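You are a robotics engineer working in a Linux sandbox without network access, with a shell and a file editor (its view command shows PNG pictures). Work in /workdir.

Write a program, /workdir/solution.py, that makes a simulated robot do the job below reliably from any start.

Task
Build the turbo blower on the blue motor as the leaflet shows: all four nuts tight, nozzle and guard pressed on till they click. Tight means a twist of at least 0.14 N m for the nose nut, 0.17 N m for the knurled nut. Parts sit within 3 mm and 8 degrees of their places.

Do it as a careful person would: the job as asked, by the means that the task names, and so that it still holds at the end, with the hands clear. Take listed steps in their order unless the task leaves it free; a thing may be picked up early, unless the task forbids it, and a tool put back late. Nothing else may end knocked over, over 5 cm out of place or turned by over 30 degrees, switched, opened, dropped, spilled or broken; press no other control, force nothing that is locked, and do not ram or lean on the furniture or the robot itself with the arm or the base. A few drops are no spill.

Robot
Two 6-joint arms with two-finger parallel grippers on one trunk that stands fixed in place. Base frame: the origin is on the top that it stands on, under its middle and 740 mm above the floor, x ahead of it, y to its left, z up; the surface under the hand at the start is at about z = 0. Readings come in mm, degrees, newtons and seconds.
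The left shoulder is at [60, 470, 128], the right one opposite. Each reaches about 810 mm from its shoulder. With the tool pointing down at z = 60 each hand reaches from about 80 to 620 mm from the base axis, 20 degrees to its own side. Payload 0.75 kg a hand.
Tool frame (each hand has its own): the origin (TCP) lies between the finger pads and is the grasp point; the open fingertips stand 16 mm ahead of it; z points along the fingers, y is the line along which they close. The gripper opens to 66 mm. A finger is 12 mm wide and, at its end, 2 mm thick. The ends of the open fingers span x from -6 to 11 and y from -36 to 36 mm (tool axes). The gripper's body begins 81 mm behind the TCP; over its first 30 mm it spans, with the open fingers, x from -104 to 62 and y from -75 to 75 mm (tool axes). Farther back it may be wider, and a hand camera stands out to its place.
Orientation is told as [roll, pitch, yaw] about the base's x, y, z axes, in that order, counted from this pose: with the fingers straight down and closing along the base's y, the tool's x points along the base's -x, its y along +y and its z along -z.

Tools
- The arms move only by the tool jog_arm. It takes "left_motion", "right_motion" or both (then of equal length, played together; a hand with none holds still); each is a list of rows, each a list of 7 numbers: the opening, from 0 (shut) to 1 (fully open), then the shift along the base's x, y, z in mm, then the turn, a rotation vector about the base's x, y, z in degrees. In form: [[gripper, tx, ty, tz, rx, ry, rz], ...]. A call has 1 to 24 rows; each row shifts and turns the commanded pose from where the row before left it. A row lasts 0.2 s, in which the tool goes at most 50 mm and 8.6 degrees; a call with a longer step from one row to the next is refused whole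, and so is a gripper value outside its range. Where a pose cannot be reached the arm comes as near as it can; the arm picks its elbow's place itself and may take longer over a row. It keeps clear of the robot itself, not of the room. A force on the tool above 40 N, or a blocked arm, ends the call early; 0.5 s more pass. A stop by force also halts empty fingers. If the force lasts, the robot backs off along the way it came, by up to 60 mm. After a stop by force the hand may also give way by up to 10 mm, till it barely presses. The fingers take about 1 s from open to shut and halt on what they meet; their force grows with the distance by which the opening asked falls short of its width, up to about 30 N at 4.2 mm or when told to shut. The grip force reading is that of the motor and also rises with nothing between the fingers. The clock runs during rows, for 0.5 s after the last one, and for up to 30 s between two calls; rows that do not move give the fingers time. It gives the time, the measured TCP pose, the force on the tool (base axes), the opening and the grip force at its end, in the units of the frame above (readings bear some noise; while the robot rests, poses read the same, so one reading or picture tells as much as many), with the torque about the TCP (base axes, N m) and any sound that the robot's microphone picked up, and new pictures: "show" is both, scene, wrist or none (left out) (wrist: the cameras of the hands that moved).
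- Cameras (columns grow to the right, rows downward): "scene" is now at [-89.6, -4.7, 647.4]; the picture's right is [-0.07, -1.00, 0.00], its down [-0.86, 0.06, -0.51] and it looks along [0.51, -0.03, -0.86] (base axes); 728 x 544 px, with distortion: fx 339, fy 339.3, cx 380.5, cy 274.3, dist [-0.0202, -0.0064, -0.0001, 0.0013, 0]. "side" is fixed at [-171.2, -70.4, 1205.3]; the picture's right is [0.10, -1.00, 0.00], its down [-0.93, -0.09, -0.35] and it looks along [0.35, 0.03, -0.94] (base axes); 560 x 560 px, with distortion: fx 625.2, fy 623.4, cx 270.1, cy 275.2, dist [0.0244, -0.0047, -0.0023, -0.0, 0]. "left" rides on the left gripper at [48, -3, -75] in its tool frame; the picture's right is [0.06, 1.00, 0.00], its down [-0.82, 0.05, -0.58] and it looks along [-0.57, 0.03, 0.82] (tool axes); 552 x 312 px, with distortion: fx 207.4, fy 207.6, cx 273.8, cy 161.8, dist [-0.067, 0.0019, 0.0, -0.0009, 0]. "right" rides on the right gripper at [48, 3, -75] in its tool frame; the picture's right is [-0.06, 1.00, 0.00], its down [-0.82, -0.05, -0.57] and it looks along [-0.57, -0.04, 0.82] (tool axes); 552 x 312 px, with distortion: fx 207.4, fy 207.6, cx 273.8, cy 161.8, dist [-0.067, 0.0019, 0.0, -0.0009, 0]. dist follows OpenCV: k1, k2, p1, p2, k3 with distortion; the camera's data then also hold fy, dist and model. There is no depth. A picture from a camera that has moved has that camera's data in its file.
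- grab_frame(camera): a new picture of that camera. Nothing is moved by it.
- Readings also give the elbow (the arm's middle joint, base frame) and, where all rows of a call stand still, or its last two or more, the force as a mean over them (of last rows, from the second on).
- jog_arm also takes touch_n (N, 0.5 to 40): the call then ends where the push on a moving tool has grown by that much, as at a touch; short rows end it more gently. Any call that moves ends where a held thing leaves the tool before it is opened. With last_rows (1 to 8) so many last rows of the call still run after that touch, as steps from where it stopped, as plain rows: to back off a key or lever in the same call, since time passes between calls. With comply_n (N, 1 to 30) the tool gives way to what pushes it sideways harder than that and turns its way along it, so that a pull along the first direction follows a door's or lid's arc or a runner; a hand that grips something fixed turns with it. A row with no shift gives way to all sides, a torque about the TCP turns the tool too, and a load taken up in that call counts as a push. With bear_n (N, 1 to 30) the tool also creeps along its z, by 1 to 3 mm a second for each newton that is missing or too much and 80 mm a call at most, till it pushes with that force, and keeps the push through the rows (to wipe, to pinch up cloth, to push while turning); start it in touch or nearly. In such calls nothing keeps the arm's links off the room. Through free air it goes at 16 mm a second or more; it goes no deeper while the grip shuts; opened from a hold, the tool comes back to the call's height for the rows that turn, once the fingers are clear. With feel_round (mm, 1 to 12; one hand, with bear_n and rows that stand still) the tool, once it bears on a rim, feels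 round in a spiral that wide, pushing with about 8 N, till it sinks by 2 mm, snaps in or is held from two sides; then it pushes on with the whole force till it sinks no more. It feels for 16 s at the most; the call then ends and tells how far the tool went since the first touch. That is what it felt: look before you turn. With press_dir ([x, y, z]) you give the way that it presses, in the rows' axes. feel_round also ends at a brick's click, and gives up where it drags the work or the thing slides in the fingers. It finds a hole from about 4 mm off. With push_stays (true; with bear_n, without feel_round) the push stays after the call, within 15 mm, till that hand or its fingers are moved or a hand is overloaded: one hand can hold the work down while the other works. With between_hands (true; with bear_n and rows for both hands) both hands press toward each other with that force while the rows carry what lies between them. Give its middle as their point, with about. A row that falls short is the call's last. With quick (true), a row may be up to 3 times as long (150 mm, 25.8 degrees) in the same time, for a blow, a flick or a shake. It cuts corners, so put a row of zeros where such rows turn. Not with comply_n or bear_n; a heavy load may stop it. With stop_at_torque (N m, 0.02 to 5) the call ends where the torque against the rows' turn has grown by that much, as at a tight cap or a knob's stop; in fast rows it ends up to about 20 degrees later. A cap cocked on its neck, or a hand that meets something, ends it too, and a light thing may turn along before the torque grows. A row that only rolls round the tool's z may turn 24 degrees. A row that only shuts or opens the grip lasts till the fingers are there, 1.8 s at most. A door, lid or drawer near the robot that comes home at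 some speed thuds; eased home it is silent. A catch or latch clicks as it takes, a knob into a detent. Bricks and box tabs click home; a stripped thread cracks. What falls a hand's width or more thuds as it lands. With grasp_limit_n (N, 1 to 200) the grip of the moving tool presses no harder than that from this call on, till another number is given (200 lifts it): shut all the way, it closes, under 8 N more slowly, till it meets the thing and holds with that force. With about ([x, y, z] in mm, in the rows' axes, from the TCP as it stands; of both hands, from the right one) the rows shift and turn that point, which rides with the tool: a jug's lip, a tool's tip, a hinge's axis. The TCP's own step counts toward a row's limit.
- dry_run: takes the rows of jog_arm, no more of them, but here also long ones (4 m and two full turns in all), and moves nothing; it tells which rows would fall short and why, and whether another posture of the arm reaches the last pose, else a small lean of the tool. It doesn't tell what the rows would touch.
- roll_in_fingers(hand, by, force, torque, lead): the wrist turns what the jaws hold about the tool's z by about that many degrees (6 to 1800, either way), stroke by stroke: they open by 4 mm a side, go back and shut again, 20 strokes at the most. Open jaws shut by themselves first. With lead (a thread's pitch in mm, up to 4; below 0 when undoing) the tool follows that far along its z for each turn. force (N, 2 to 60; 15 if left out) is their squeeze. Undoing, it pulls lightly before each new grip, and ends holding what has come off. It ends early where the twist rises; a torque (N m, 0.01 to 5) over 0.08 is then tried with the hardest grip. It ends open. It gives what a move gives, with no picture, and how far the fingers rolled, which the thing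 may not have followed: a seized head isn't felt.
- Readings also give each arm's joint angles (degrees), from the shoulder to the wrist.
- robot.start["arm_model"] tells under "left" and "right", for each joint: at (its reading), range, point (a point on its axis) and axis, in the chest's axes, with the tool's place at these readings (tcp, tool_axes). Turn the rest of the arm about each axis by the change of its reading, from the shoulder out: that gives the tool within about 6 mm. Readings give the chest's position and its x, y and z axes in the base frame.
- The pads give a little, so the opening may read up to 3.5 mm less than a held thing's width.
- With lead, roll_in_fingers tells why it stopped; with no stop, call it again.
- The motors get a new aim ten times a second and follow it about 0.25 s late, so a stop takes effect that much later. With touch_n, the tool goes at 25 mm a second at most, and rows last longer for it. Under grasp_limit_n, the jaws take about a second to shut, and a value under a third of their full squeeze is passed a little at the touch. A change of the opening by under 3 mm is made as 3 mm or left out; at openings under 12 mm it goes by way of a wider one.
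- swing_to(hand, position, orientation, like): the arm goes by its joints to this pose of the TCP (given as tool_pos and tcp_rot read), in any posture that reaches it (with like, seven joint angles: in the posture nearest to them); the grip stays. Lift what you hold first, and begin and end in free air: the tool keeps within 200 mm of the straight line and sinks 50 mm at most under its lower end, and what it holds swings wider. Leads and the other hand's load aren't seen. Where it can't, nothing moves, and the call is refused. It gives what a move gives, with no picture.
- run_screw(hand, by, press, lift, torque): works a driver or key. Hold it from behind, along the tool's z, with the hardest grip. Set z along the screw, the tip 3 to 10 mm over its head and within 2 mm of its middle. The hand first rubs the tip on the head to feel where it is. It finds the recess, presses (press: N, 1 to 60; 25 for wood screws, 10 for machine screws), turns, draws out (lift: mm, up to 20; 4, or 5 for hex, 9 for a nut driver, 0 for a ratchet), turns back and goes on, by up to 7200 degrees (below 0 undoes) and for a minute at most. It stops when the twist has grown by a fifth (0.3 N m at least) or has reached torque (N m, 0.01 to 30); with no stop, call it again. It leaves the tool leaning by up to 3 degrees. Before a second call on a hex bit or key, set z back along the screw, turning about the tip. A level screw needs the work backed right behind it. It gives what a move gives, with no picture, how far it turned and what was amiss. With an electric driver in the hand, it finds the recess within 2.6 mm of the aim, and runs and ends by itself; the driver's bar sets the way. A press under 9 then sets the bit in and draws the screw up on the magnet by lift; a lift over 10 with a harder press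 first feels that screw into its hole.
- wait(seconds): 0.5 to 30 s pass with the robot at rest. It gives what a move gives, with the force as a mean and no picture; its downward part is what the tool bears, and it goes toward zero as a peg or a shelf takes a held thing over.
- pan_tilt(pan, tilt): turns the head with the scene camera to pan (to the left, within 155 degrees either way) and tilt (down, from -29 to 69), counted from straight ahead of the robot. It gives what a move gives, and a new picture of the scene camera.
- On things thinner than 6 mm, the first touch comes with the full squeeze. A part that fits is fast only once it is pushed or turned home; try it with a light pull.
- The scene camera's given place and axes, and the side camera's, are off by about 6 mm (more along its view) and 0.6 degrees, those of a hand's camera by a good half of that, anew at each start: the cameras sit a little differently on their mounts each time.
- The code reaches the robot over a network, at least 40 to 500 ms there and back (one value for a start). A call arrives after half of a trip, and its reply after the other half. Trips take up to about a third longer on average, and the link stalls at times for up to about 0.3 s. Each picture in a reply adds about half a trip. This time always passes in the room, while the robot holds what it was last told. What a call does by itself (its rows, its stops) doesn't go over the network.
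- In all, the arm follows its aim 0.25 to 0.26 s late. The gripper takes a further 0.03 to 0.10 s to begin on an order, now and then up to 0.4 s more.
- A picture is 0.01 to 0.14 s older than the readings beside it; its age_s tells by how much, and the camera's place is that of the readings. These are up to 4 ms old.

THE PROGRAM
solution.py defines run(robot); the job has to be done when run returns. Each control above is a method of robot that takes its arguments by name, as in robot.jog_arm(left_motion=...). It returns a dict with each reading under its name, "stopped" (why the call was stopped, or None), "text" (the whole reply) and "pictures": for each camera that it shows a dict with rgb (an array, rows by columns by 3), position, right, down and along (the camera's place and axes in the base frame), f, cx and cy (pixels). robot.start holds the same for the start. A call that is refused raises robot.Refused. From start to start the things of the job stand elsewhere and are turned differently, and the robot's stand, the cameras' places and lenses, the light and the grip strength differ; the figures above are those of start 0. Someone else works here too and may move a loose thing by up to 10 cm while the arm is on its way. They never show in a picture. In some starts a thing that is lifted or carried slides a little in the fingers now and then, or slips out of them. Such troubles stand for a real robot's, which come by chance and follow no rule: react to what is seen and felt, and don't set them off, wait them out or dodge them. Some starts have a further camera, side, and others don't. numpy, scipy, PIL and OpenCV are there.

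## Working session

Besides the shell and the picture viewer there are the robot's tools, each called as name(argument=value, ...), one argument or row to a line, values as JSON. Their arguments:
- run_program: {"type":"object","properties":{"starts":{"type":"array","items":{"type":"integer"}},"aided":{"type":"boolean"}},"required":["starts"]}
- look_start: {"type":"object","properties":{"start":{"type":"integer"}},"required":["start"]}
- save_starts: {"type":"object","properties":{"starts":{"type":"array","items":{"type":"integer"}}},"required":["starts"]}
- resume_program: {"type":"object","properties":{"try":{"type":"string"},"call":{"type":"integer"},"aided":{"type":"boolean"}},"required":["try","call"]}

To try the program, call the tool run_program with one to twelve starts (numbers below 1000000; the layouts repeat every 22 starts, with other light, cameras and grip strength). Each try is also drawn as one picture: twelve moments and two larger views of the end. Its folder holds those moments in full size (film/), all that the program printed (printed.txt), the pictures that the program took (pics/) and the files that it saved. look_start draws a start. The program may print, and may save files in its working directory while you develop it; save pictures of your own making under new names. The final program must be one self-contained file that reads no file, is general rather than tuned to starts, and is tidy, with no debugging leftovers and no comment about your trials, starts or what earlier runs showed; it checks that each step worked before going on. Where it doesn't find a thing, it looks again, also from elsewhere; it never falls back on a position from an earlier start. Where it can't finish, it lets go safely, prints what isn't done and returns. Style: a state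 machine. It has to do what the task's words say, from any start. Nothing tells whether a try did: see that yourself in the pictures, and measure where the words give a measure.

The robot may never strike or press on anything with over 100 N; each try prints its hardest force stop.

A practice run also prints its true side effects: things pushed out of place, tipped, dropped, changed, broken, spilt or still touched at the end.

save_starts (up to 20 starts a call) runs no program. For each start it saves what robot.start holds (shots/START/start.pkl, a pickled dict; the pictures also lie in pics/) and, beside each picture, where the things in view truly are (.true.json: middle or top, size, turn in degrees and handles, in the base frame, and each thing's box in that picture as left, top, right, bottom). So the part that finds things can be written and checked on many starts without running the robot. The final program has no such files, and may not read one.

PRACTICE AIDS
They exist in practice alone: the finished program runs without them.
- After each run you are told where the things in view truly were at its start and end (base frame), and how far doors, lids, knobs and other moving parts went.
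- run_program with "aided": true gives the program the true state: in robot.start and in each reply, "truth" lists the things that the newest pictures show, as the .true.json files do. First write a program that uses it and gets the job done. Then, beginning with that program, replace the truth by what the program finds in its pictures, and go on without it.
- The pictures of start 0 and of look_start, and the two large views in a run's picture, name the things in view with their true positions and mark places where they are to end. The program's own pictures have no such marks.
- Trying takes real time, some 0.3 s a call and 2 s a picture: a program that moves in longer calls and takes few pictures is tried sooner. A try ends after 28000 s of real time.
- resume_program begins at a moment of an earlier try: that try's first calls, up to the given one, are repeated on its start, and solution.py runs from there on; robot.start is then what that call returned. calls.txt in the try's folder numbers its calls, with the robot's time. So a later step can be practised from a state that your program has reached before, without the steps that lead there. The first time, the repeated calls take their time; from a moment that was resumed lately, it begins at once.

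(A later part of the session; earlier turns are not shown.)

run_program(
  starts=[0,1,3,4,5,6,7,8,9,10,11,12],
  aided=true,
)

```text
start 0: the program ran to its end; ended at 1783 s after 766 calls; force stops 0; side effects: none; picture: runs/036_start0/film.png
truly, at the start (base frame, mm): foil bearing middle [425.0, 78.0, 11.0], turned -8.0 degrees; thrust collar middle [321.0, 387.0, 8.0], turned 58.0 degrees; small impeller middle [230.0, 233.0, 23.0], turned 158.0 degrees; spacer sleeve middle [196.0, -67.0, 8.0], turned -18.0 degrees; diffuser vane middle [303.0, 62.0, 12.0], turned 120.0 degrees; diffuser vane middle [298.0, 180.0, 12.0], turned 89.0 degrees; diffuser vane middle [221.0, 117.0, 12.0], turned 32.0 degrees; diffuser vane middle [358.0, 457.0, 12.0], turned 52.0 degrees; diffuser vane middle [317.0, 266.0, 12.0], turned 115.0 degrees; diffuser vane middle [288.0, 119.0, 12.0], turned 63.0 degrees; diffuser vane middle [429.0, 279.0, 12.0], turned -137.0 degrees; scroll casing middle [380.0, -275.0, 35.0], turned 177.0 degrees; nose nut middle [131.0, 197.0, 10.0], turned -84.0 degrees; knurled nut middle [223.0, -298.0, 9.0], turned -41.0 degrees; knurled nut middle [262.0, -202.0, 9.0], turned -178.0 degrees; knurled nut middle [108.0, -344.0, 9.0], turned 106.0 degrees
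truly, at the end (base frame, mm): foil bearing middle [320.0, -50.0, 59.0], turned 23.0 degrees; thrust collar middle [320.0, -50.0, 78.0], turned -139.0 degrees; small impeller middle [320.0, -50.0, 108.0], turned -114.0 degrees; spacer sleeve middle [320.0, -50.0, 138.0], turned 129.0 degrees; diffuser vane middle [320.0, -101.0, 88.0], turned -30.0 degrees; diffuser vane middle [298.0, -3.0, 88.0], turned 176.0 degrees; diffuser vane middle [343.0, -4.0, 88.0], turned 124.0 degrees; diffuser vane middle [279.0, -82.0, 88.0], turned -81.0 degrees; diffuser vane middle [371.0, -38.0, 88.0], turned 74.0 degrees; diffuser vane middle [269.0, -39.0, 88.0], turned -132.0 degrees; scroll casing middle [315.0, -58.0, 119.0], turned -90.0 degrees; nose nut middle [320.0, -50.0, 158.0], turned 131.0 degrees; knurled nut middle [259.0, 2.0, 131.0], turned -119.0 degrees; knurled nut middle [341.0, -127.0, 131.0], turned 131.0 degrees; knurled nut middle [386.0, -4.0, 131.0], turned -124.0 degrees; inlet nozzle middle [320.0, -50.0, 163.0], turned -54.0 degrees
end DONE left 0 built 18 calls 766 ['#269 the vane does not go into its slot'] 1

start 1: the program ran to its end; ended at 1164 s after 526 calls; force stops 0; side effects: none; picture: runs/036_start1/film.png
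truly, at the start (base frame, mm): foil bearing middle [300.0, 197.0, 11.0], turned -122.0 degrees; thrust collar middle [467.0, 377.0, 8.0], turned -102.0 degrees; small impeller middle [276.0, 372.0, 23.0], turned -131.0 degrees; spacer sleeve middle [264.0, 52.0, 8.0], turned 65.0 degrees; diffuser vane middle [181.0, 23.0, 12.0], turned 171.0 degrees; diffuser vane middle [428.0, 5.0, 3.0], turned 80.0 degrees; diffuser vane middle [235.0, 219.0, 12.0], turned 87.0 degrees; diffuser vane middle [130.0, 176.0, 12.0], turned 89.0 degrees; diffuser vane middle [481.0, 135.0, 12.0], turned 123.0 degrees; diffuser vane middle [424.0, 74.0, 12.0], turned -97.0 degrees; diffuser vane middle [490.0, 46.0, 12.0], turned 9.0 degrees; scroll casing middle [363.0, -255.0, 35.0], turned -129.0 degrees; nose nut middle [124.0, -84.0, 10.0], turned -153.0 degrees; knurled nut middle [198.0, -56.0, 9.0], turned 124.0 degrees; knurled nut middle [73.0, -107.0, 9.0], turned 33.0 degrees; knurled nut middle [106.0, -215.0, 9.0], turned 101.0 degrees
truly, at the end (base frame, mm): foil bearing middle [320.0, -50.0, 59.0], turned 120.0 degrees; thrust collar middle [320.0, -50.0, 78.0], turned 140.0 degrees; small impeller middle [276.0, 372.0, 23.0], turned -131.0 degrees; spacer sleeve middle [264.0, 52.0, 8.0], turned 65.0 degrees; diffuser vane middle [371.0, -38.0, 88.0], turned 73.0 degrees; diffuser vane middle [428.0, 5.0, 3.0], turned 80.0 degrees; diffuser vane middle [269.0, -38.0, 88.0], turned -133.0 degrees; diffuser vane middle [130.0, 176.0, 12.0], turned 89.0 degrees; diffuser vane middle [297.0, -3.0, 88.0], turned 176.0 degrees; diffuser vane middle [343.0, -4.0, 88.0], turned 124.0 degrees; diffuser vane middle [280.0, -84.0, 91.0], turned -82.0 degrees; scroll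 casing middle [363.0, -255.0, 35.0], turned -129.0 degrees; nose nut middle [124.0, -84.0, 10.0], turned -153.0 degrees; knurled nut middle [198.0, -56.0, 9.0], turned 124.0 degrees; knurled nut middle [73.0, -107.0, 9.0], turned 33.0 degrees; knurled nut middle [106.0, -215.0, 9.0], turned 101.0 degrees
end DONE left 0 built 7 calls 526 [] 0

start 3: the program ran to its end; ended at 1612 s after 739 calls; force stops 0; side effects: none; picture: runs/036_start3/film.png
truly, at the start (base frame, mm): foil bearing middle [188.0, 126.0, 11.0], turned 126.0 degrees; thrust collar middle [169.0, 212.0, 8.0], turned 92.0 degrees; small impeller middle [360.0, 534.0, 23.0], turned 176.0 degrees; spacer sleeve middle [170.0, 327.0, 8.0], turned 165.0 degrees; diffuser vane middle [208.0, 285.0, 12.0], turned 66.0 degrees; diffuser vane middle [310.0, 276.0, 12.0], turned 116.0 degrees; diffuser vane middle [347.0, 229.0, 12.0], turned -140.0 degrees; diffuser vane middle [393.0, 170.0, 12.0], turned -2.0 degrees; diffuser vane middle [446.0, 341.0, 12.0], turned 87.0 degrees; diffuser vane middle [298.0, 443.0, 12.0], turned 29.0 degrees; diffuser vane middle [318.0, 160.0, 12.0], turned 55.0 degrees; scroll casing middle [446.0, -204.0, 35.0], turned -172.0 degrees; nose nut middle [146.0, 3.0, 10.0], turned -176.0 degrees; knurled nut middle [300.0, -153.0, 9.0], turned -33.0 degrees; knurled nut middle [64.0, -148.0, 9.0], turned 1.0 degrees; knurled nut middle [180.0, -179.0, 9.0], turned 163.0 degrees
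truly, at the end (base frame, mm): foil bearing middle [320.0, 50.0, 59.0], turned 125.0 degrees; thrust collar middle [320.0, 50.0, 78.0], turned -118.0 degrees; small impeller middle [320.0, 50.0, 108.0], turned -126.0 degrees; spacer sleeve middle [320.0, 50.0, 138.0], turned 117.0 degrees; diffuser vane middle [269.0, 62.0, 88.0], turned -133.0 degrees; diffuser vane middle [297.0, 97.0, 88.0], turned 176.0 degrees; diffuser vane middle [361.0, 17.0, 88.0], turned 21.0 degrees; diffuser vane middle [343.0, 97.0, 88.0], turned 125.0 degrees; diffuser vane middle [371.0, 62.0, 88.0], turned 73.0 degrees; diffuser vane middle [279.0, 17.0, 88.0], turned -81.0 degrees; diffuser vane middle [320.0, -2.0, 88.0], turned -30.0 degrees; scroll casing middle [315.0, 42.0, 119.0], turned -90.0 degrees; nose nut middle [320.0, 50.0, 158.0], turned 85.0 degrees; knurled nut middle [259.0, 101.0, 131.0], turned -101.0 degrees; knurled nut middle [341.0, -27.0, 131.0], turned 117.0 degrees; knurled nut middle [386.0, 96.0, 131.0], turned 20.0 degrees
end DONE left 0 built 18 calls 739 [] 0

start 4: the program ran to its end; ended at 1566 s after 718 calls; force stops 0; side effects: none; picture: runs/036_start4/film.png
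truly, at the start (base frame, mm): foil bearing middle [84.0, 69.0, 11.0], turned -32.0 degrees; thrust collar middle [319.0, 236.0, 8.0], turned 124.0 degrees; small impeller middle [265.0, 326.0, 23.0], turned -25.0 degrees; spacer sleeve middle [451.0, 230.0, 8.0], turned -16.0 degrees; diffuser vane middle [297.0, 116.0, 12.0], turned 74.0 degrees; diffuser vane middle [491.0, 319.0, 12.0], turned 113.0 degrees; diffuser vane middle [173.0, 36.0, 12.0], turned 155.0 degrees; diffuser vane middle [260.0, 413.0, 12.0], turned 148.0 degrees; diffuser vane middle [264.0, 201.0, 12.0], turned 70.0 degrees; diffuser vane middle [456.0, 137.0, 12.0], turned -124.0 degrees; diffuser vane middle [444.0, -16.0, 12.0], turned -165.0 degrees; scroll casing middle [464.0, -204.0, 35.0], turned -122.0 degrees; nose nut middle [213.0, 92.0, 10.0], turned 52.0 degrees; knurled nut middle [225.0, -140.0, 9.0], turned 144.0 degrees; knurled nut middle [399.0, -378.0, 9.0], turned -33.0 degrees; knurled nut middle [332.0, -389.0, 9.0], turned 159.0 degrees
truly, at the end (base frame, mm): foil bearing middle [320.0, 0.0, 59.0], turned 117.0 degrees; thrust collar middle [320.0, 0.0, 78.0], turned 70.0 degrees; small impeller middle [320.0, 0.0, 108.0], turned -85.0 degrees; spacer sleeve middle [320.0, 0.0, 138.0], turned 21.0 degrees; diffuser vane middle [361.0, -32.0, 88.0], turned 21.0 degrees; diffuser vane middle [343.0, 47.0, 88.0], turned 124.0 degrees; diffuser vane middle [280.0, -33.0, 88.0], turned -81.0 degrees; diffuser vane middle [371.0, 11.0, 88.0], turned 73.0 degrees; diffuser vane middle [269.0, 12.0, 88.0], turned -133.0 degrees; diffuser vane middle [298.0, 47.0, 88.0], turned 176.0 degrees; diffuser vane middle [320.0, -52.0, 88.0], turned -30.0 degrees; scroll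 casing middle [317.0, -8.0, 119.0], turned -90.0 degrees; nose nut middle [320.0, 0.0, 158.0], turned -68.0 degrees; knurled nut middle [341.0, -77.0, 131.0], turned 123.0 degrees; knurled nut middle [386.0, 46.0, 131.0], turned -71.0 degrees; knurled nut middle [259.0, 51.0, 131.0], turned -154.0 degrees
end DONE left 0 built 18 calls 718 [] 0

start 5: the program ran to its end; ended at 3636 s after 1432 calls; force stops 5, the hardest at 40 N; side effects: none; picture: runs/036_start5/film.png
truly, at the start (base frame, mm): foil bearing middle [219.0, 409.0, 11.0], turned 39.0 degrees; thrust collar middle [121.0, 98.0, 8.0], turned 174.0 degrees; small impeller middle [208.0, 188.0, 23.0], turned 108.0 degrees; spacer sleeve middle [445.0, 306.0, 8.0], turned 74.0 degrees; diffuser vane middle [226.0, 106.0, 12.0], turned -55.0 degrees; diffuser vane middle [282.0, 470.0, 12.0], turned 79.0 degrees; diffuser vane middle [386.0, 430.0, 3.0], turned -124.0 degrees; diffuser vane middle [434.0, 139.0, 12.0], turned 76.0 degrees; diffuser vane middle [446.0, 185.0, 12.0], turned -86.0 degrees; diffuser vane middle [420.0, -6.0, 12.0], turned 89.0 degrees; diffuser vane middle [430.0, -75.0, 12.0], turned -170.0 degrees; scroll casing middle [427.0, -431.0, 35.0], turned -86.0 degrees; nose nut middle [188.0, -415.0, 10.0], turned 59.0 degrees; knurled nut middle [222.0, 54.0, 9.0], turned 152.0 degrees; knurled nut middle [162.0, -240.0, 9.0], turned 98.0 degrees; knurled nut middle [467.0, -16.0, 9.0], turned 15.0 degrees
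truly, at the end (base frame, mm): foil bearing middle [320.0, 0.0, 59.0], turned 130.0 degrees; thrust collar middle [320.0, 0.0, 78.0], turned 173.0 degrees; small impeller middle [320.0, 1.0, 108.0], turned -19.0 degrees; spacer sleeve middle [320.0, 0.0, 138.0], turned -64.0 degrees; diffuser vane middle [320.0, -52.0, 88.0], turned -31.0 degrees; diffuser vane middle [280.0, -33.0, 88.0], turned -81.0 degrees; diffuser vane middle [343.0, 47.0, 88.0], turned 125.0 degrees; diffuser vane middle [269.0, 11.0, 88.0], turned -132.0 degrees; diffuser vane middle [298.0, 47.0, 88.0], turned 176.0 degrees; diffuser vane middle [371.0, 12.0, 88.0], turned 73.0 degrees; diffuser vane middle [361.0, -32.0, 88.0], turned 21.0 degrees; scroll casing middle [317.0, -8.0, 119.0], turned -90.0 degrees; nose nut middle [320.0, 0.0, 158.0], turned -112.0 degrees; knurled nut middle [386.0, 46.0, 131.0], turned 70.0 degrees; knurled nut middle [259.0, 52.0, 131.0], turned -82.0 degrees; knurled nut middle [341.0, -77.0, 131.0], turned -170.0 degrees
end DONE left 0 built 16 calls 1432 ['#217 stopped in row 6 (left hand): the force ', '#318 the vane does not go into its slot', '#618 stopped in row 8 (right hand): the held ', '#740 the knurled nut is not on its thread', '#825 stopped in row 6 (left hand): the held t'] 12

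start 6: the program ran to its end; ended at 1579 s after 642 calls; force stops 0; side effects: none; picture: runs/036_start6/film.png
truly, at the start (base frame, mm): foil bearing middle [249.0, 278.0, 11.0], turned -38.0 degrees; thrust collar middle [246.0, 107.0, 8.0], turned -90.0 degrees; small impeller middle [161.0, 341.0, 23.0], turned -61.0 degrees; spacer sleeve middle [409.0, -108.0, 8.0], turned -15.0 degrees; diffuser vane middle [419.0, 276.0, 12.0], turned -154.0 degrees; diffuser vane middle [276.0, 6.0, 12.0], turned 127.0 degrees; diffuser vane middle [182.0, 31.0, 12.0], turned -132.0 degrees; diffuser vane middle [90.0, 136.0, 12.0], turned -22.0 degrees; diffuser vane middle [391.0, -67.0, 12.0], turned -103.0 degrees; diffuser vane middle [413.0, 125.0, 12.0], turned 155.0 degrees; diffuser vane middle [135.0, -92.0, 12.0], turned 99.0 degrees; scroll casing middle [447.0, -355.0, 35.0], turned 87.0 degrees; nose nut middle [93.0, -205.0, 10.0], turned 94.0 degrees; knurled nut middle [324.0, -328.0, 9.0], turned 18.0 degrees; knurled nut middle [269.0, -241.0, 9.0], turned 119.0 degrees; knurled nut middle [266.0, -437.0, 9.0], turned 128.0 degrees
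truly, at the end (base frame, mm): foil bearing middle [270.0, -100.0, 59.0], turned -35.0 degrees; thrust collar middle [270.0, -100.0, 78.0], turned 148.0 degrees; small impeller middle [161.0, 341.0, 23.0], turned -61.0 degrees; spacer sleeve middle [409.0, -108.0, 8.0], turned -15.0 degrees; diffuser vane middle [229.0, -133.0, 88.0], turned -81.0 degrees; diffuser vane middle [272.0, -153.0, 91.0], turned -30.0 degrees; diffuser vane middle [321.0, -89.0, 88.0], turned 73.0 degrees; diffuser vane middle [247.0, -53.0, 88.0], turned 176.0 degrees; diffuser vane middle [219.0, -88.0, 88.0], turned -133.0 degrees; diffuser vane middle [292.0, -53.0, 88.0], turned 124.0 degrees; diffuser vane middle [311.0, -132.0, 88.0], turned 21.0 degrees; scroll casing middle [447.0, -355.0, 35.0], turned 87.0 degrees; nose nut middle [93.0, -205.0, 10.0], turned 94.0 degrees; knurled nut middle [324.0, -328.0, 9.0], turned 18.0 degrees; knurled nut middle [269.0, -241.0, 9.0], turned 119.0 degrees; knurled nut middle [266.0, -437.0, 9.0], turned 128.0 degrees
end DONE left 0 built 9 calls 642 [] 0

start 7: the program ran to its end; ended at 1842 s after 753 calls; force stops 0; side effects: none; picture: runs/036_start7/film.png
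truly, at the start (base frame, mm): foil bearing middle [261.0, 557.0, 11.0], turned -8.0 degrees; thrust collar middle [20.0, 152.0, 8.0], turned -140.0 degrees; small impeller middle [264.0, 276.0, 23.0], turned -68.0 degrees; spacer sleeve middle [519.0, 107.0, 8.0], turned 37.0 degrees; diffuser vane middle [483.0, 131.0, 12.0], turned -109.0 degrees; diffuser vane middle [372.0, 198.0, 12.0], turned -26.0 degrees; diffuser vane middle [213.0, 389.0, 12.0], turned -131.0 degrees; diffuser vane middle [111.0, 158.0, 12.0], turned 166.0 degrees; diffuser vane middle [201.0, 185.0, 12.0], turned 162.0 degrees; diffuser vane middle [453.0, 305.0, 12.0], turned -131.0 degrees; diffuser vane middle [330.0, -68.0, 12.0], turned 12.0 degrees; scroll casing middle [467.0, -124.0, 35.0], turned -163.0 degrees; nose nut middle [461.0, 66.0, 10.0], turned -45.0 degrees; knurled nut middle [46.0, -79.0, 9.0], turned 115.0 degrees; knurled nut middle [218.0, 133.0, 9.0], turned 111.0 degrees; knurled nut middle [175.0, 78.0, 9.0], turned -134.0 degrees
truly, at the end (base frame, mm): foil bearing middle [320.0, 100.0, 59.0], turned -10.0 degrees; thrust collar middle [320.0, 100.0, 78.0], turned 81.0 degrees; small impeller middle [320.0, 100.0, 108.0], turned -162.0 degrees; spacer sleeve middle [320.0, 100.0, 138.0], turned 152.0 degrees; diffuser vane middle [371.0, 112.0, 88.0], turned 73.0 degrees; diffuser vane middle [269.0, 111.0, 88.0], turned -133.0 degrees; diffuser vane middle [280.0, 68.0, 88.0], turned -81.0 degrees; diffuser vane middle [297.0, 147.0, 88.0], turned 176.0 degrees; diffuser vane middle [361.0, 67.0, 88.0], turned 22.0 degrees; diffuser vane middle [343.0, 146.0, 88.0], turned 124.0 degrees; scroll casing middle [316.0, 92.0, 119.0], turned -90.0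 degrees; nose nut middle [320.0, 100.0, 158.0], turned 76.0 degrees; knurled nut middle [386.0, 146.0, 131.0], turned 74.0 degrees; knurled nut middle [341.0, 23.0, 131.0], turned -21.0 degrees; knurled nut middle [259.0, 151.0, 131.0], turned 9.0 degrees; inlet nozzle middle [320.0, 101.0, 163.0], turned -8.0 degrees
end DONE left 0 built 18 calls 753 [] 0

start 8: the program ran to its end; ended at 1027 s after 450 calls; force stops 0; side effects: none; picture: runs/036_start8/film.png
truly, at the start (base frame, mm): foil bearing middle [431.0, 38.0, 11.0], turned 135.0 degrees; thrust collar middle [271.0, 111.0, 8.0], turned -2.0 degrees; small impeller middle [40.0, 129.0, 23.0], turned 35.0 degrees; spacer sleeve middle [387.0, -200.0, 8.0], turned 27.0 degrees; diffuser vane middle [170.0, 287.0, 12.0], turned -157.0 degrees; diffuser vane middle [394.0, 449.0, 12.0], turned 24.0 degrees; diffuser vane middle [79.0, 257.0, 12.0], turned 28.0 degrees; diffuser vane middle [421.0, 355.0, 14.0], turned -13.0 degrees; diffuser vane middle [473.0, 381.0, 12.0], turned 179.0 degrees; diffuser vane middle [527.0, -104.0, 12.0], turned 19.0 degrees; diffuser vane middle [192.0, -94.0, 12.0], turned -1.0 degrees; scroll casing middle [577.0, -232.0, 35.0], turned -76.0 degrees; nose nut middle [340.0, -234.0, 10.0], turned 19.0 degrees; knurled nut middle [263.0, -263.0, 9.0], turned -150.0 degrees; knurled nut middle [186.0, -191.0, 9.0], turned -72.0 degrees; knurled nut middle [355.0, -387.0, 9.0], turned -96.0 degrees
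truly, at the end (base frame, mm): foil bearing middle [320.0, -50.0, 59.0], turned 168.0 degrees; thrust collar middle [320.0, -50.0, 78.0], turned -78.0 degrees; small impeller middle [40.0, 129.0, 23.0], turned 35.0 degrees; spacer sleeve middle [387.0, -200.0, 8.0], turned 27.0 degrees; diffuser vane middle [170.0, 287.0, 12.0], turned -157.0 degrees; diffuser vane middle [298.0, -3.0, 88.0], turned 176.0 degrees; diffuser vane middle [79.0, 257.0, 12.0], turned 28.0 degrees; diffuser vane middle [269.0, -40.0, 91.0], turned -134.0 degrees; diffuser vane middle [473.0, 381.0, 12.0], turned 179.0 degrees; diffuser vane middle [527.0, -104.0, 12.0], turned 19.0 degrees; diffuser vane middle [192.0, -94.0, 12.0], turned -1.0 degrees; scroll casing middle [577.0, -232.0, 35.0], turned -76.0 degrees; nose nut middle [340.0, -234.0, 10.0], turned 19.0 degrees; knurled nut middle [263.0, -263.0, 9.0], turned -150.0 degrees; knurled nut middle [186.0, -191.0, 9.0], turned -72.0 degrees; knurled nut middle [355.0, -387.0, 9.0], turned -96.0 degrees
end DONE left 0 built 4 calls 450 ['#447 stopped in row 4 (right hand): the held '] 1

start 9: the program ran to its end; ended at 1785 s after 757 calls; force stops 0; side effects: none; picture: runs/036_start9/film.png
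truly, at the start (base frame, mm): foil bearing middle [213.0, 319.0, 11.0], turned 113.0 degrees; thrust collar middle [113.0, 261.0, 8.0], turned 132.0 degrees; small impeller middle [281.0, 455.0, 23.0], turned -149.0 degrees; spacer sleeve middle [37.0, 272.0, 8.0], turned -107.0 degrees; diffuser vane middle [296.0, 244.0, 12.0], turned -175.0 degrees; diffuser vane middle [471.0, 121.0, 12.0], turned -73.0 degrees; diffuser vane middle [289.0, 287.0, 12.0], turned 128.0 degrees; diffuser vane middle [420.0, 501.0, 12.0], turned -143.0 degrees; diffuser vane middle [278.0, 179.0, 12.0], turned -80.0 degrees; diffuser vane middle [466.0, 294.0, 12.0], turned 158.0 degrees; diffuser vane middle [418.0, 18.0, 12.0], turned 122.0 degrees; scroll casing middle [528.0, -199.0, 35.0], turned 151.0 degrees; nose nut middle [214.0, 115.0, 10.0], turned 157.0 degrees; knurled nut middle [380.0, -225.0, 9.0], turned 178.0 degrees; knurled nut middle [274.0, -330.0, 9.0], turned -141.0 degrees; knurled nut middle [219.0, -6.0, 9.0], turned -87.0 degrees
truly, at the end (base frame, mm): foil bearing middle [320.0, 50.0, 59.0], turned 113.0 degrees; thrust collar middle [320.0, 50.0, 78.0], turned 132.0 degrees; small impeller middle [320.0, 50.0, 108.0], turned -90.0 degrees; spacer sleeve middle [320.0, 50.0, 138.0], turned 71.0 degrees; diffuser vane middle [297.0, 97.0, 88.0], turned 176.0 degrees; diffuser vane middle [279.0, 18.0, 88.0], turned -81.0 degrees; diffuser vane middle [371.0, 62.0, 88.0], turned 73.0 degrees; diffuser vane middle [360.0, 18.0, 88.0], turned 22.0 degrees; diffuser vane middle [320.0, -2.0, 88.0], turned -30.0 degrees; scroll casing middle [316.0, 42.0, 119.0], turned -90.0 degrees; nose nut middle [320.0, 50.0, 158.0], turned 140.0 degrees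; knurled nut middle [259.0, 101.0, 131.0], turned 54.0 degrees; knurled nut middle [341.0, -27.0, 131.0], turned -77.0 degrees; knurled nut middle [386.0, 96.0, 131.0], turned 114.0 degrees; inlet nozzle middle [320.0, 51.0, 163.0], turned -33.0 degrees; inlet guard middle [320.0, 51.0, 185.0], turned 162.0 degrees
end DONE left 0 built 18 calls 757 [] 0

start 10: the program ran to its end; ended at 933 s after 227 calls; force stops 0; side effects: none; picture: runs/036_start10/film.png
truly, at the start (base frame, mm): foil bearing middle [239.0, -199.0, 11.0], turned -22.0 degrees; thrust collar middle [243.0, 82.0, 8.0], turned -71.0 degrees; small impeller middle [116.0, 287.0, 23.0], turned 38.0 degrees; spacer sleeve middle [135.0, -121.0, 8.0], turned -172.0 degrees; diffuser vane middle [277.0, 149.0, 12.0], turned 122.0 degrees; diffuser vane middle [181.0, 44.0, 12.0], turned -164.0 degrees; diffuser vane middle [431.0, -85.0, 12.0], turned -80.0 degrees; diffuser vane middle [464.0, 145.0, 12.0], turned -100.0 degrees; diffuser vane middle [311.0, -3.0, 12.0], turned 0.0 degrees; diffuser vane middle [197.0, -53.0, 12.0], turned -101.0 degrees; diffuser vane middle [518.0, -124.0, 12.0], turned -46.0 degrees; scroll casing middle [556.0, -290.0, 35.0], turned 55.0 degrees; nose nut middle [308.0, -235.0, 10.0], turned 144.0 degrees; knurled nut middle [326.0, -440.0, 9.0], turned 27.0 degrees; knurled nut middle [179.0, -195.0, 9.0], turned -22.0 degrees; knurled nut middle [413.0, -500.0, 9.0], turned 57.0 degrees
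truly, at the end (base frame, mm): foil bearing middle [320.0, -100.0, 60.0], turned -23.0 degrees; thrust collar middle [243.0, 82.0, 8.0], turned -71.0 degrees; small impeller middle [116.0, 287.0, 23.0], turned 38.0 degrees; spacer sleeve middle [135.0, -121.0, 8.0], turned -172.0 degrees; diffuser vane middle [277.0, 149.0, 12.0], turned 122.0 degrees; diffuser vane middle [181.0, 44.0, 12.0], turned -164.0 degrees; diffuser vane middle [431.0, -85.0, 12.0], turned -80.0 degrees; diffuser vane middle [464.0, 145.0, 12.0], turned -100.0 degrees; diffuser vane middle [311.0, -3.0, 12.0], turned 0.0 degrees; diffuser vane middle [197.0, -53.0, 12.0], turned -101.0 degrees; diffuser vane middle [518.0, -124.0, 12.0], turned -46.0 degrees; scroll casing middle [556.0, -290.0, 35.0], turned 55.0 degrees; nose nut middle [308.0, -235.0, 10.0], turned 144.0 degrees; knurled nut middle [326.0, -440.0, 9.0], turned 27.0 degrees; knurled nut middle [179.0, -195.0, 9.0], turned -22.0 degrees; knurled nut middle [413.0, -500.0, 9.0], turned 57.0 degrees
end DONE left 0 built 0 calls 227 ['#55 the foil bearing is not in its seat', '#108 the foil bearing is not to be found', '#189 the foil bearing is not to be found', '#226 the foil bearing is not to be found'] 4

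start 11: the program ran to its end; ended at 1942 s after 750 calls; force stops 0; side effects: none; picture: runs/036_start11/film.png
truly, at the start (base frame, mm): foil bearing middle [250.0, 452.0, 11.0], turned 117.0 degrees; thrust collar middle [98.0, 285.0, 8.0], turned 51.0 degrees; small impeller middle [253.0, 317.0, 23.0], turned -93.0 degrees; spacer sleeve middle [139.0, 19.0, 8.0], turned 136.0 degrees; diffuser vane middle [427.0, 436.0, 12.0], turned -136.0 degrees; diffuser vane middle [278.0, 199.0, 12.0], turned -138.0 degrees; diffuser vane middle [481.0, 490.0, 12.0], turned -94.0 degrees; diffuser vane middle [531.0, 422.0, 12.0], turned -148.0 degrees; diffuser vane middle [146.0, 281.0, 12.0], turned -87.0 degrees; diffuser vane middle [462.0, 67.0, 12.0], turned -14.0 degrees; diffuser vane middle [392.0, 157.0, 12.0], turned -38.0 degrees; scroll casing middle [284.0, -225.0, 35.0], turned -104.0 degrees; nose nut middle [205.0, -370.0, 10.0], turned 51.0 degrees; knurled nut middle [110.0, -260.0, 9.0], turned -23.0 degrees; knurled nut middle [195.0, -78.0, 9.0], turned -133.0 degrees; knurled nut middle [395.0, -91.0, 9.0], turned -109.0 degrees
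truly, at the end (base frame, mm): foil bearing middle [320.0, 50.0, 59.0], turned 117.0 degrees; thrust collar middle [320.0, 50.0, 78.0], turned 94.0 degrees; small impeller middle [320.0, 50.0, 108.0], turned 106.0 degrees; spacer sleeve middle [320.0, 50.0, 138.0], turned -3.0 degrees; diffuser vane middle [361.0, 17.0, 88.0], turned 21.0 degrees; diffuser vane middle [371.0, 61.0, 88.0], turned 73.0 degrees; diffuser vane middle [298.0, 97.0, 88.0], turned 177.0 degrees; diffuser vane middle [269.0, 62.0, 88.0], turned -133.0 degrees; diffuser vane middle [280.0, 17.0, 88.0], turned -81.0 degrees; diffuser vane middle [320.0, -2.0, 88.0], turned -30.0 degrees; diffuser vane middle [342.0, 97.0, 88.0], turned 124.0 degrees; scroll casing middle [316.0, 41.0, 119.0], turned -90.0 degrees; nose nut middle [320.0, 50.0, 158.0], turned 134.0 degrees; knurled nut middle [386.0, 96.0, 131.0], turned 147.0 degrees; knurled nut middle [259.0, 101.0, 131.0], turned -65.0 degrees; knurled nut middle [341.0, -27.0, 131.0], turned -24.0 degrees
end DONE left 0 built 18 calls 750 [] 0

start 12: the program ran to its end; ended at 1615 s after 725 calls; force stops 0; side effects: none; picture: runs/036_start12/film.png
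truly, at the start (base frame, mm): foil bearing middle [248.0, 153.0, 11.0], turned -88.0 degrees; thrust collar middle [445.0, 67.0, 8.0], turned 86.0 degrees; small impeller middle [279.0, 339.0, 23.0], turned 178.0 degrees; spacer sleeve middle [346.0, -141.0, 8.0], turned -12.0 degrees; diffuser vane middle [417.0, 123.0, 12.0], turned -147.0 degrees; diffuser vane middle [208.0, 202.0, 12.0], turned -10.0 degrees; diffuser vane middle [184.0, 64.0, 12.0], turned -165.0 degrees; diffuser vane middle [175.0, 156.0, 12.0], turned -164.0 degrees; diffuser vane middle [58.0, 257.0, 12.0], turned -130.0 degrees; diffuser vane middle [424.0, 448.0, 12.0], turned -169.0 degrees; diffuser vane middle [313.0, 149.0, 12.0], turned -11.0 degrees; scroll casing middle [504.0, -164.0, 35.0], turned 148.0 degrees; nose nut middle [169.0, -252.0, 10.0], turned 74.0 degrees; knurled nut middle [257.0, -346.0, 9.0], turned -23.0 degrees; knurled nut middle [186.0, -105.0, 9.0], turned 30.0 degrees; knurled nut middle [34.0, -330.0, 9.0], turned 86.0 degrees
truly, at the end (base frame, mm): foil bearing middle [320.0, 0.0, 59.0], turned -149.0 degrees; thrust collar middle [320.0, 1.0, 78.0], turned -170.0 degrees; small impeller middle [320.0, 0.0, 108.0], turned 117.0 degrees; spacer sleeve middle [320.0, 0.0, 138.0], turned -89.0 degrees; diffuser vane middle [342.0, 47.0, 88.0], turned 125.0 degrees; diffuser vane middle [298.0, 47.0, 88.0], turned 176.0 degrees; diffuser vane middle [279.0, -33.0, 88.0], turned -81.0 degrees; diffuser vane middle [361.0, -32.0, 88.0], turned 22.0 degrees; diffuser vane middle [371.0, 12.0, 88.0], turned 73.0 degrees; diffuser vane middle [320.0, -52.0, 88.0], turned -30.0 degrees; scroll casing middle [315.0, -8.0, 119.0], turned -90.0 degrees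; nose nut middle [320.0, 0.0, 158.0], turned -42.0 degrees; knurled nut middle [341.0, -77.0, 131.0], turned 92.0 degrees; knurled nut middle [259.0, 52.0, 131.0], turned 83.0 degrees; knurled nut middle [386.0, 46.0, 131.0], turned 106.0 degrees; inlet nozzle middle [319.0, 1.0, 163.0], turned -67.0 degrees
end DONE left 0 built 18 calls 725 [] 0
```

```bash
cd /workdir && for s in 1 6 8; do echo == $s; grep -n "on_motor diff" runs/036_start$s/trace.txt | grep -v "tilt [01]$" | head -3 | cut -c1-170; done; echo; for s in 0 3 4 5 7 9 11 12; do grep "on_motor diff" runs/036_start$s/trace.txt | grep -v "tilt [01]$" | cut -c1-170 | sed "s/^/$s/"; done; grep -c "PRESS diffuser" runs/036_start*/trace.txt | tr '\n' ' ' | sed 's/runs.036_//g; s/.trace.txt//g'
```

```text
== 1
306:   on_motor diffuser vane share 0.73 n 41 seen 1.00 [-0.6 -0.1  1.9 -1.9 13.4  0.8]  at [281.4 -83.1  89.4] TRUE c[279. -84.  91.] z[ 76. 107.] yaw -81 tilt 15
320:   on_motor diffuser vane share 0.98 n 55 seen 1.00 [-1.2  0.2  1.3  2.2 14.3 -0.2]  at [280.8 -82.8  88.7] TRUE c[279. -84.  91.] z[ 76. 107.] yaw -81 tilt 15
334:   on_motor diffuser vane share 0.96 n 54 seen 1.00 [-1.3  0.2  2.2  1.5 15.1 -0.3]  at [281.  -82.8  89.6] TRUE c[280. -84.  91.] z[ 76. 107.] yaw -81 tilt 15
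== 6
490:   on_motor diffuser vane share 0.86 n 48 seen 1.00 [-2.7  0.2  2.8  0.6 15.3 -1.1]  at [ 271.2 -152.7   90.2] TRUE c[ 271. -152.   92.] z[ 76. 108.] yaw -30 tilt 17
504:   on_motor diffuser vane share 0.89 n 50 seen 1.00 [-2.   0.3  2.7  0.6 14.7 -1.1]  at [ 271.7 -152.9   90.1] TRUE c[ 271. -153.   91.] z[ 76. 107.] yaw -30 tilt 17
518:   on_motor diffuser vane share 0.95 n 53 seen 1.00 [-1.7  0.3  1.8  1.7 13.3 -0.4]  at [ 271.6 -153.1   89.2] TRUE c[ 271. -154.   91.] z[ 76. 107.] yaw -29 tilt 15
== 8
196:   on_motor diffuser vane share 0.77 n 43 seen 1.00 [-3.   0.1  2.3 -3.3 17.3 -0.9]  at [268.5 -45.3  89.5] TRUE c[269. -39.  91.] z[ 76. 107.] yaw -133 tilt 17
211:   on_motor diffuser vane share 0.77 n 43 seen 1.00 [-2.3  0.1  2.9 -2.2 17.4 -0.3]  at [267.9 -45.8  90.2] TRUE c[268. -39.  91.] z[ 76. 107.] yaw -133 tilt 17
226:   on_motor diffuser vane share 0.75 n 42 seen 1.00 [-0.8  0.3  2.  -1.1 13.5  1.2]  at [267.4 -46.2  89.5] TRUE c[268. -40.  91.] z[ 76. 107.] yaw -133 tilt 15

5   on_motor diffuser vane share 0.88 n 49 seen 1.00 [ 0.7 -0.1 -1.3 -1.2  0.2  0.3]  at [347.7  46.7  86.5] TRUE c[343.  47.  88.] z[ 76. 100.] yaw 125 tilt 180
5   on_motor diffuser vane share 0.83 n 24 seen 0.52 [  1.5   0.3   1.8   0.1 -13.9  -0.1]  at [375.7   9.7  89.2] TRUE c[370.  10.  91.] z[ 76. 107.] yaw 73 tilt 15
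5   on_motor diffuser vane share 0.88 n 49 seen 1.00 [  0.7   0.   -0.5  -0.1 -13.7   0.5]  at [375.7   8.9  87. ] TRUE c[369.  10.  91.] z[ 75. 107.] yaw 74 tilt 17
5   on_motor diffuser vane share 0.93 n 52 seen 1.00 [  0.7   0.1   0.   -0.1 -14.    0.6]  at [375.7   8.8  87.5] TRUE c[369.  10.  91.] z[ 75. 107.] yaw 74 tilt 17
5   on_motor diffuser vane share 0.98 n 55 seen 1.00 [  1.7  -0.1   1.5   0.9 -16.6   0.6]  at [376.2   9.2  88.9] TRUE c[370.  10.  91.] z[ 76. 107.] yaw 73 tilt 15
5   on_motor diffuser vane share 0.84 n 47 seen 1.00 [  0.8   0.1   0.3   0.2 -13.7   0.1]  at [375.8   9.   87.8] TRUE c[369.  10.  91.] z[ 75. 107.] yaw 74 tilt 16
5   on_motor diffuser vane share 0.89 n 50 seen 1.00 [  0.8   0.1  -0.2   0.  -14.1   0.5]  at [375.8   8.9  87.2] TRUE c[369.  10.  91.] z[ 75. 107.] yaw 74 tilt 17
5   on_motor diffuser vane share 0.91 n 51 seen 1.00 [  0.8   0.1  -0.1   0.1 -14.    0.4]  at [375.7   9.   87.3] TRUE c[369.  10.  91.] z[ 75. 107.] yaw 74 tilt 17
5   on_motor diffuser vane share 0.93 n 52 seen 1.00 [  1.3   0.   -0.1  -0.4 -16.    0.9]  at [375.8   9.   87.3] TRUE c[369.  10.  91.] z[ 75. 107.] yaw 74 tilt 17
5   on_motor diffuser vane share 0.88 n 49 seen 1.00 [  0.9   0.   -0.   -0.1 -14.    0.3]  at [375.8   9.   87.4] TRUE c[369.  10.  91.] z[ 76. 107.] yaw 74 tilt 16
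5   on_motor diffuser vane share 0.82 n 46 seen 1.00 [  1.1   0.    0.1  -0.  -14.    0.2]  at [375.9   9.2  87.5] TRUE c[369.  10.  91.] z[ 75. 107.] yaw 74 tilt 17
5   on_motor diffuser vane share 0.91 n 51 seen 1.00 [  1.3   0.    0.7   0.6 -15.5   0.8]  at [376.   9.  88.] TRUE c[369.  10.  91.] z[ 75. 107.] yaw 74 tilt 16
5   on_motor diffuser vane share 0.96 n 54 seen 1.00 [  1.6  -0.1   1.6   1.1 -17.2   0.8]  at [376.1   9.   88.9] TRUE c[370.  10.  91.] z[ 76. 107.] yaw 73 tilt 15
start0:0 start1:28 start10:0 start11:0 start12:0 start3:0 start4:0 start5:12 start6:26 start7:0 start8:28 start9:0 
```

```bash
cd /workdir && for s in 1 6 8 5; do echo == $s; n=$(grep -n "PRESS diffuser" runs/036_start$s/trace.txt | head -1 | cut -d: -f1); head -n $n runs/036_start$s/trace.txt | tail -19 | grep "rel \|in_hand" | sed 's/  */ /g; s/gf [0-9]* //' | cut -c1-190; done
```

```text
== 1
 #219 l rows 3 w 7.7 F [-3. 6. 5.] rel [ 3.9 7.2 7.9 0.1 -0.3 -0.1] 
 #220 l rows 3 w 6.8 F [ 7. -15. 13.] rel [ 4.8 7.3 7.9 0. -0.6 -0. ] 
 #221 l rows 5 w 6.6 F [ 1. -4. -7.] rel [ 2.9 6.8 10.4 -0.1 0.5 -0.2] 
 in_hand diffuser vane share 0.48 n 38 seen 0.99 [ 2.1 -0.3 1.1 -1.2 0. -0.3] near 0.48 far 0.62 [-0.1 -0.5 2.6 -1.7 7.2 -1. ] at [287.7 -84.2 98.9] TRUE c[286. -85. 101.] z[ 88. 115.] yaw -
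 #222 l rows 3 w 6.6 F [ 11. -24. 0.] rel [11.5 -1. 11.3 0. -7.6 -0.3] 
 #223 l rows 5 w 6.6 F [ 2. -5. 6.] rel [13.5 -2.9 8.1 -0.1 -8.3 -0.2] 
 #224 l rows 7 w 6.6 F [ 8. -18. 0.] rel [ 0.3 -1.6 6.4 -0.2 -8.4 -0.3] 
 #225 l rows 5 w 6.6 F [ 11. -20. 3.] rel [-0.4 0.3 6. 0.3 -7.5 -0.3] 
 #226 l rows 4 w 6.6 F [-9. 22. -3.] rel [ 0.5 0.3 4.3 0.4 -0.5 -0.1] 
 #227 l rows 5 w 6.6 F [-2. 10. 2.] rel [ 2.6 0.2 3.1 0.5 -0.6 -0.3] 
 #228 l rows 3 w 7.5 F [-2. 6. 4.] rel [ 2.8 -0.1 2.9 0.4 -0.7 -0.3] 
 #229 l rows 3 w 7.5 F [ 5. -9. 7.] rel [ 3.3 -0.5 1. 0.5 -0.7 -0.3] 
== 6
 #335 r rows 3 w 8.8 F [-1. 3. 8.] rel [ 3.4 7.6 3. 0.2 0. -0.3] 
 #336 r rows 3 w 7.8 F [-0. 1. 9.] rel [ 3.5 7.6 2.7 0.2 0. -0.3] 
 #337 r rows 4 w 7.8 F [ 1. -1. -10.] rel [ 3.3 6.5 11.8 -0.4 -0.1 -0.3] 
 in_hand diffuser vane share 0.33 n 24 seen 1.00 [ 1.8 -0.6 0. 0.3 0.2 0.6] near 0.33 far 0.50 [ 2.4 -0.5 5.8 0.5 3.8 1. ] at [ 278.7 -148.9 99.5] TRUE c[ 277. -148. 104.] z[ 89. 120.] yaw -
 #338 r rows 3 w 7.5 F [ 5. 10. -0.] rel [10.9 -0.6 12.2 0. -8. -0.1] 
 #339 r rows 5 w 7.5 F [-1. -1. 10.] rel [11.5 -1.1 5.3 0.2 -8.1 -0.1] 
 #340 r rows 7 w 7.5 F [ -0. -11. 3.] rel [ 2.4 -1.2 2.7 0.1 -8.6 -0.4] 
 #341 r rows 5 w 7.5 F [ 6. 11. 2.] rel [ 1.4 -1.3 2.7 0.1 -7.3 -0.7] 
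 #342 r rows 4 w 7.5 F [3. 8. 7.] rel [ 1. -1.3 2.5 0.5 -0.3 -0.4] 
 #343 r rows 5 w 7.5 F [ 1. 9. 10.] rel [ 1.2 -1.3 2.5 0.2 0. -0.4] 
 #344 r rows 3 w 8.6 F [ 3. 10. 8.] rel [ 1.3 -1.1 2.5 0.5 0. -0.2] 
 #345 r rows 3 w 8.8 F [ -9. -11. 18.] rel [ 1.5 -0.9 2.3 0.6 -0.1 -0.3] 
== 8
 #136 l rows 3 w 7.3 F [ 10. -23. 6.] rel [0.5 6.8 4.9 0.1 0.2 0.2] 
 #137 l rows 3 w 6.7 F [-2. 5. -4.] rel [0.2 7.1 5.1 0.2 0.3 0.2] 
 #138 l rows 5 w 6.7 F [-10. 23. -5.] rel [ 1.8 6.3 16. 0.1 0. 0. ] 
 in_hand diffuser vane share 0.47 n 38 seen 1.00 [-0.4 -0.2 0.3 0.1 0.5 -0.5] near 0.47 far 0.72 [-2.2 -0.6 1.4 -1.3 11.7 -1.1] at [272.6 -50.3 104.2] TRUE c[273. -43. 108.] z[ 93. 122.] yaw
 #139 l rows 3 w 6.7 F [ 12. -27. 3.] rel [10.8 -0.4 12.6 -0.3 -7.6 -0.1] 
 #140 l rows 5 w 6.7 F [ 8. -18. 6.] rel [10.8 -0.6 5.1 -0.1 -7.9 0.1] 
 #141 l rows 7 w 6.7 F [ 8. -22. 2.] rel [ 1.7 -0.6 4.2 -0.1 -8.3 -0. ] 
 #142 l rows 5 w 6.7 F [ 5. -9. -2.] rel [-2.2 -0.6 4.8 -0.1 -6.9 -0.1] 
 #143 l rows 4 w 6.7 F [-10. 24. -2.] rel [-1.7 -0.1 5.6 0.4 0. 0.3] 
 #144 l rows 5 w 6.7 F [-7. 16. -0.] rel [ 0.3 -0.2 2.6 0.3 -0.1 0.1] 
 #145 l rows 3 w 7.3 F [-1. 7. 3.] rel [ 0.5 -0.2 2.4 0.3 -0.1 0.1] 
 #146 l rows 3 w 7.3 F [ 3. -8. 10.] rel [ 1.2 0.1 -1.7 0.2 -0.2 0.1] 
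== 5
 #322 r rows 7 w 6.8 F [16. 25. 2.] rel [10.2 0.6 15.7 0. -7.5 -0.2] 
 in_hand diffuser vane share 0.49 n 33 seen 1.00 [ 0.1 0.5 0.3 -0.5 -0.7 2.9] near 0.49 far 0.76 [-0.7 0.3 3.6 -0.9 -4.9 1.8] at [377.8 20. 103.8] TRUE c[372. 18. 109.] z[ 94. 124.] yaw 74 t
 #323 r rows 3 w 6.8 F [-12. -18. -4.] rel [11.3 0.3 14.7 -0.1 -8.3 0.2] 
 #324 r rows 5 w 6.8 F [1. 1. 6.] rel [10.5 0. 4.9 0.1 -8. -0. ] 
 #325 r rows 7 w 6.8 F [15. 26. 3.] rel [-0.1 0.7 1.7 -0.1 -8.2 0.1] 
 #326 r rows 5 w 6.8 F [-14. -19. -4.] rel [-1.7 -0. 7.1 -0.2 -7.7 0.1] 
 #327 r rows 4 w 6.8 F [-16. -25. -3.] rel [-1. 0.3 -0.2 -0. -0.1 0.1] 
 #328 r rows 5 w 6.8 F [ -7. -12. 0.] rel [-0.5 0.3 0.1 -0. -0. 0.1] 
 #329 r rows 3 w 7.2 F [-11. -17. -1.] rel [-0.4 0.3 0.2 -0. -0. 0.1] 
 #330 r rows 3 w 7.6 F [3. 5. 8.] rel [ 0.1 0.1 -2.2 -0.1 -0.1 0.2] 
```

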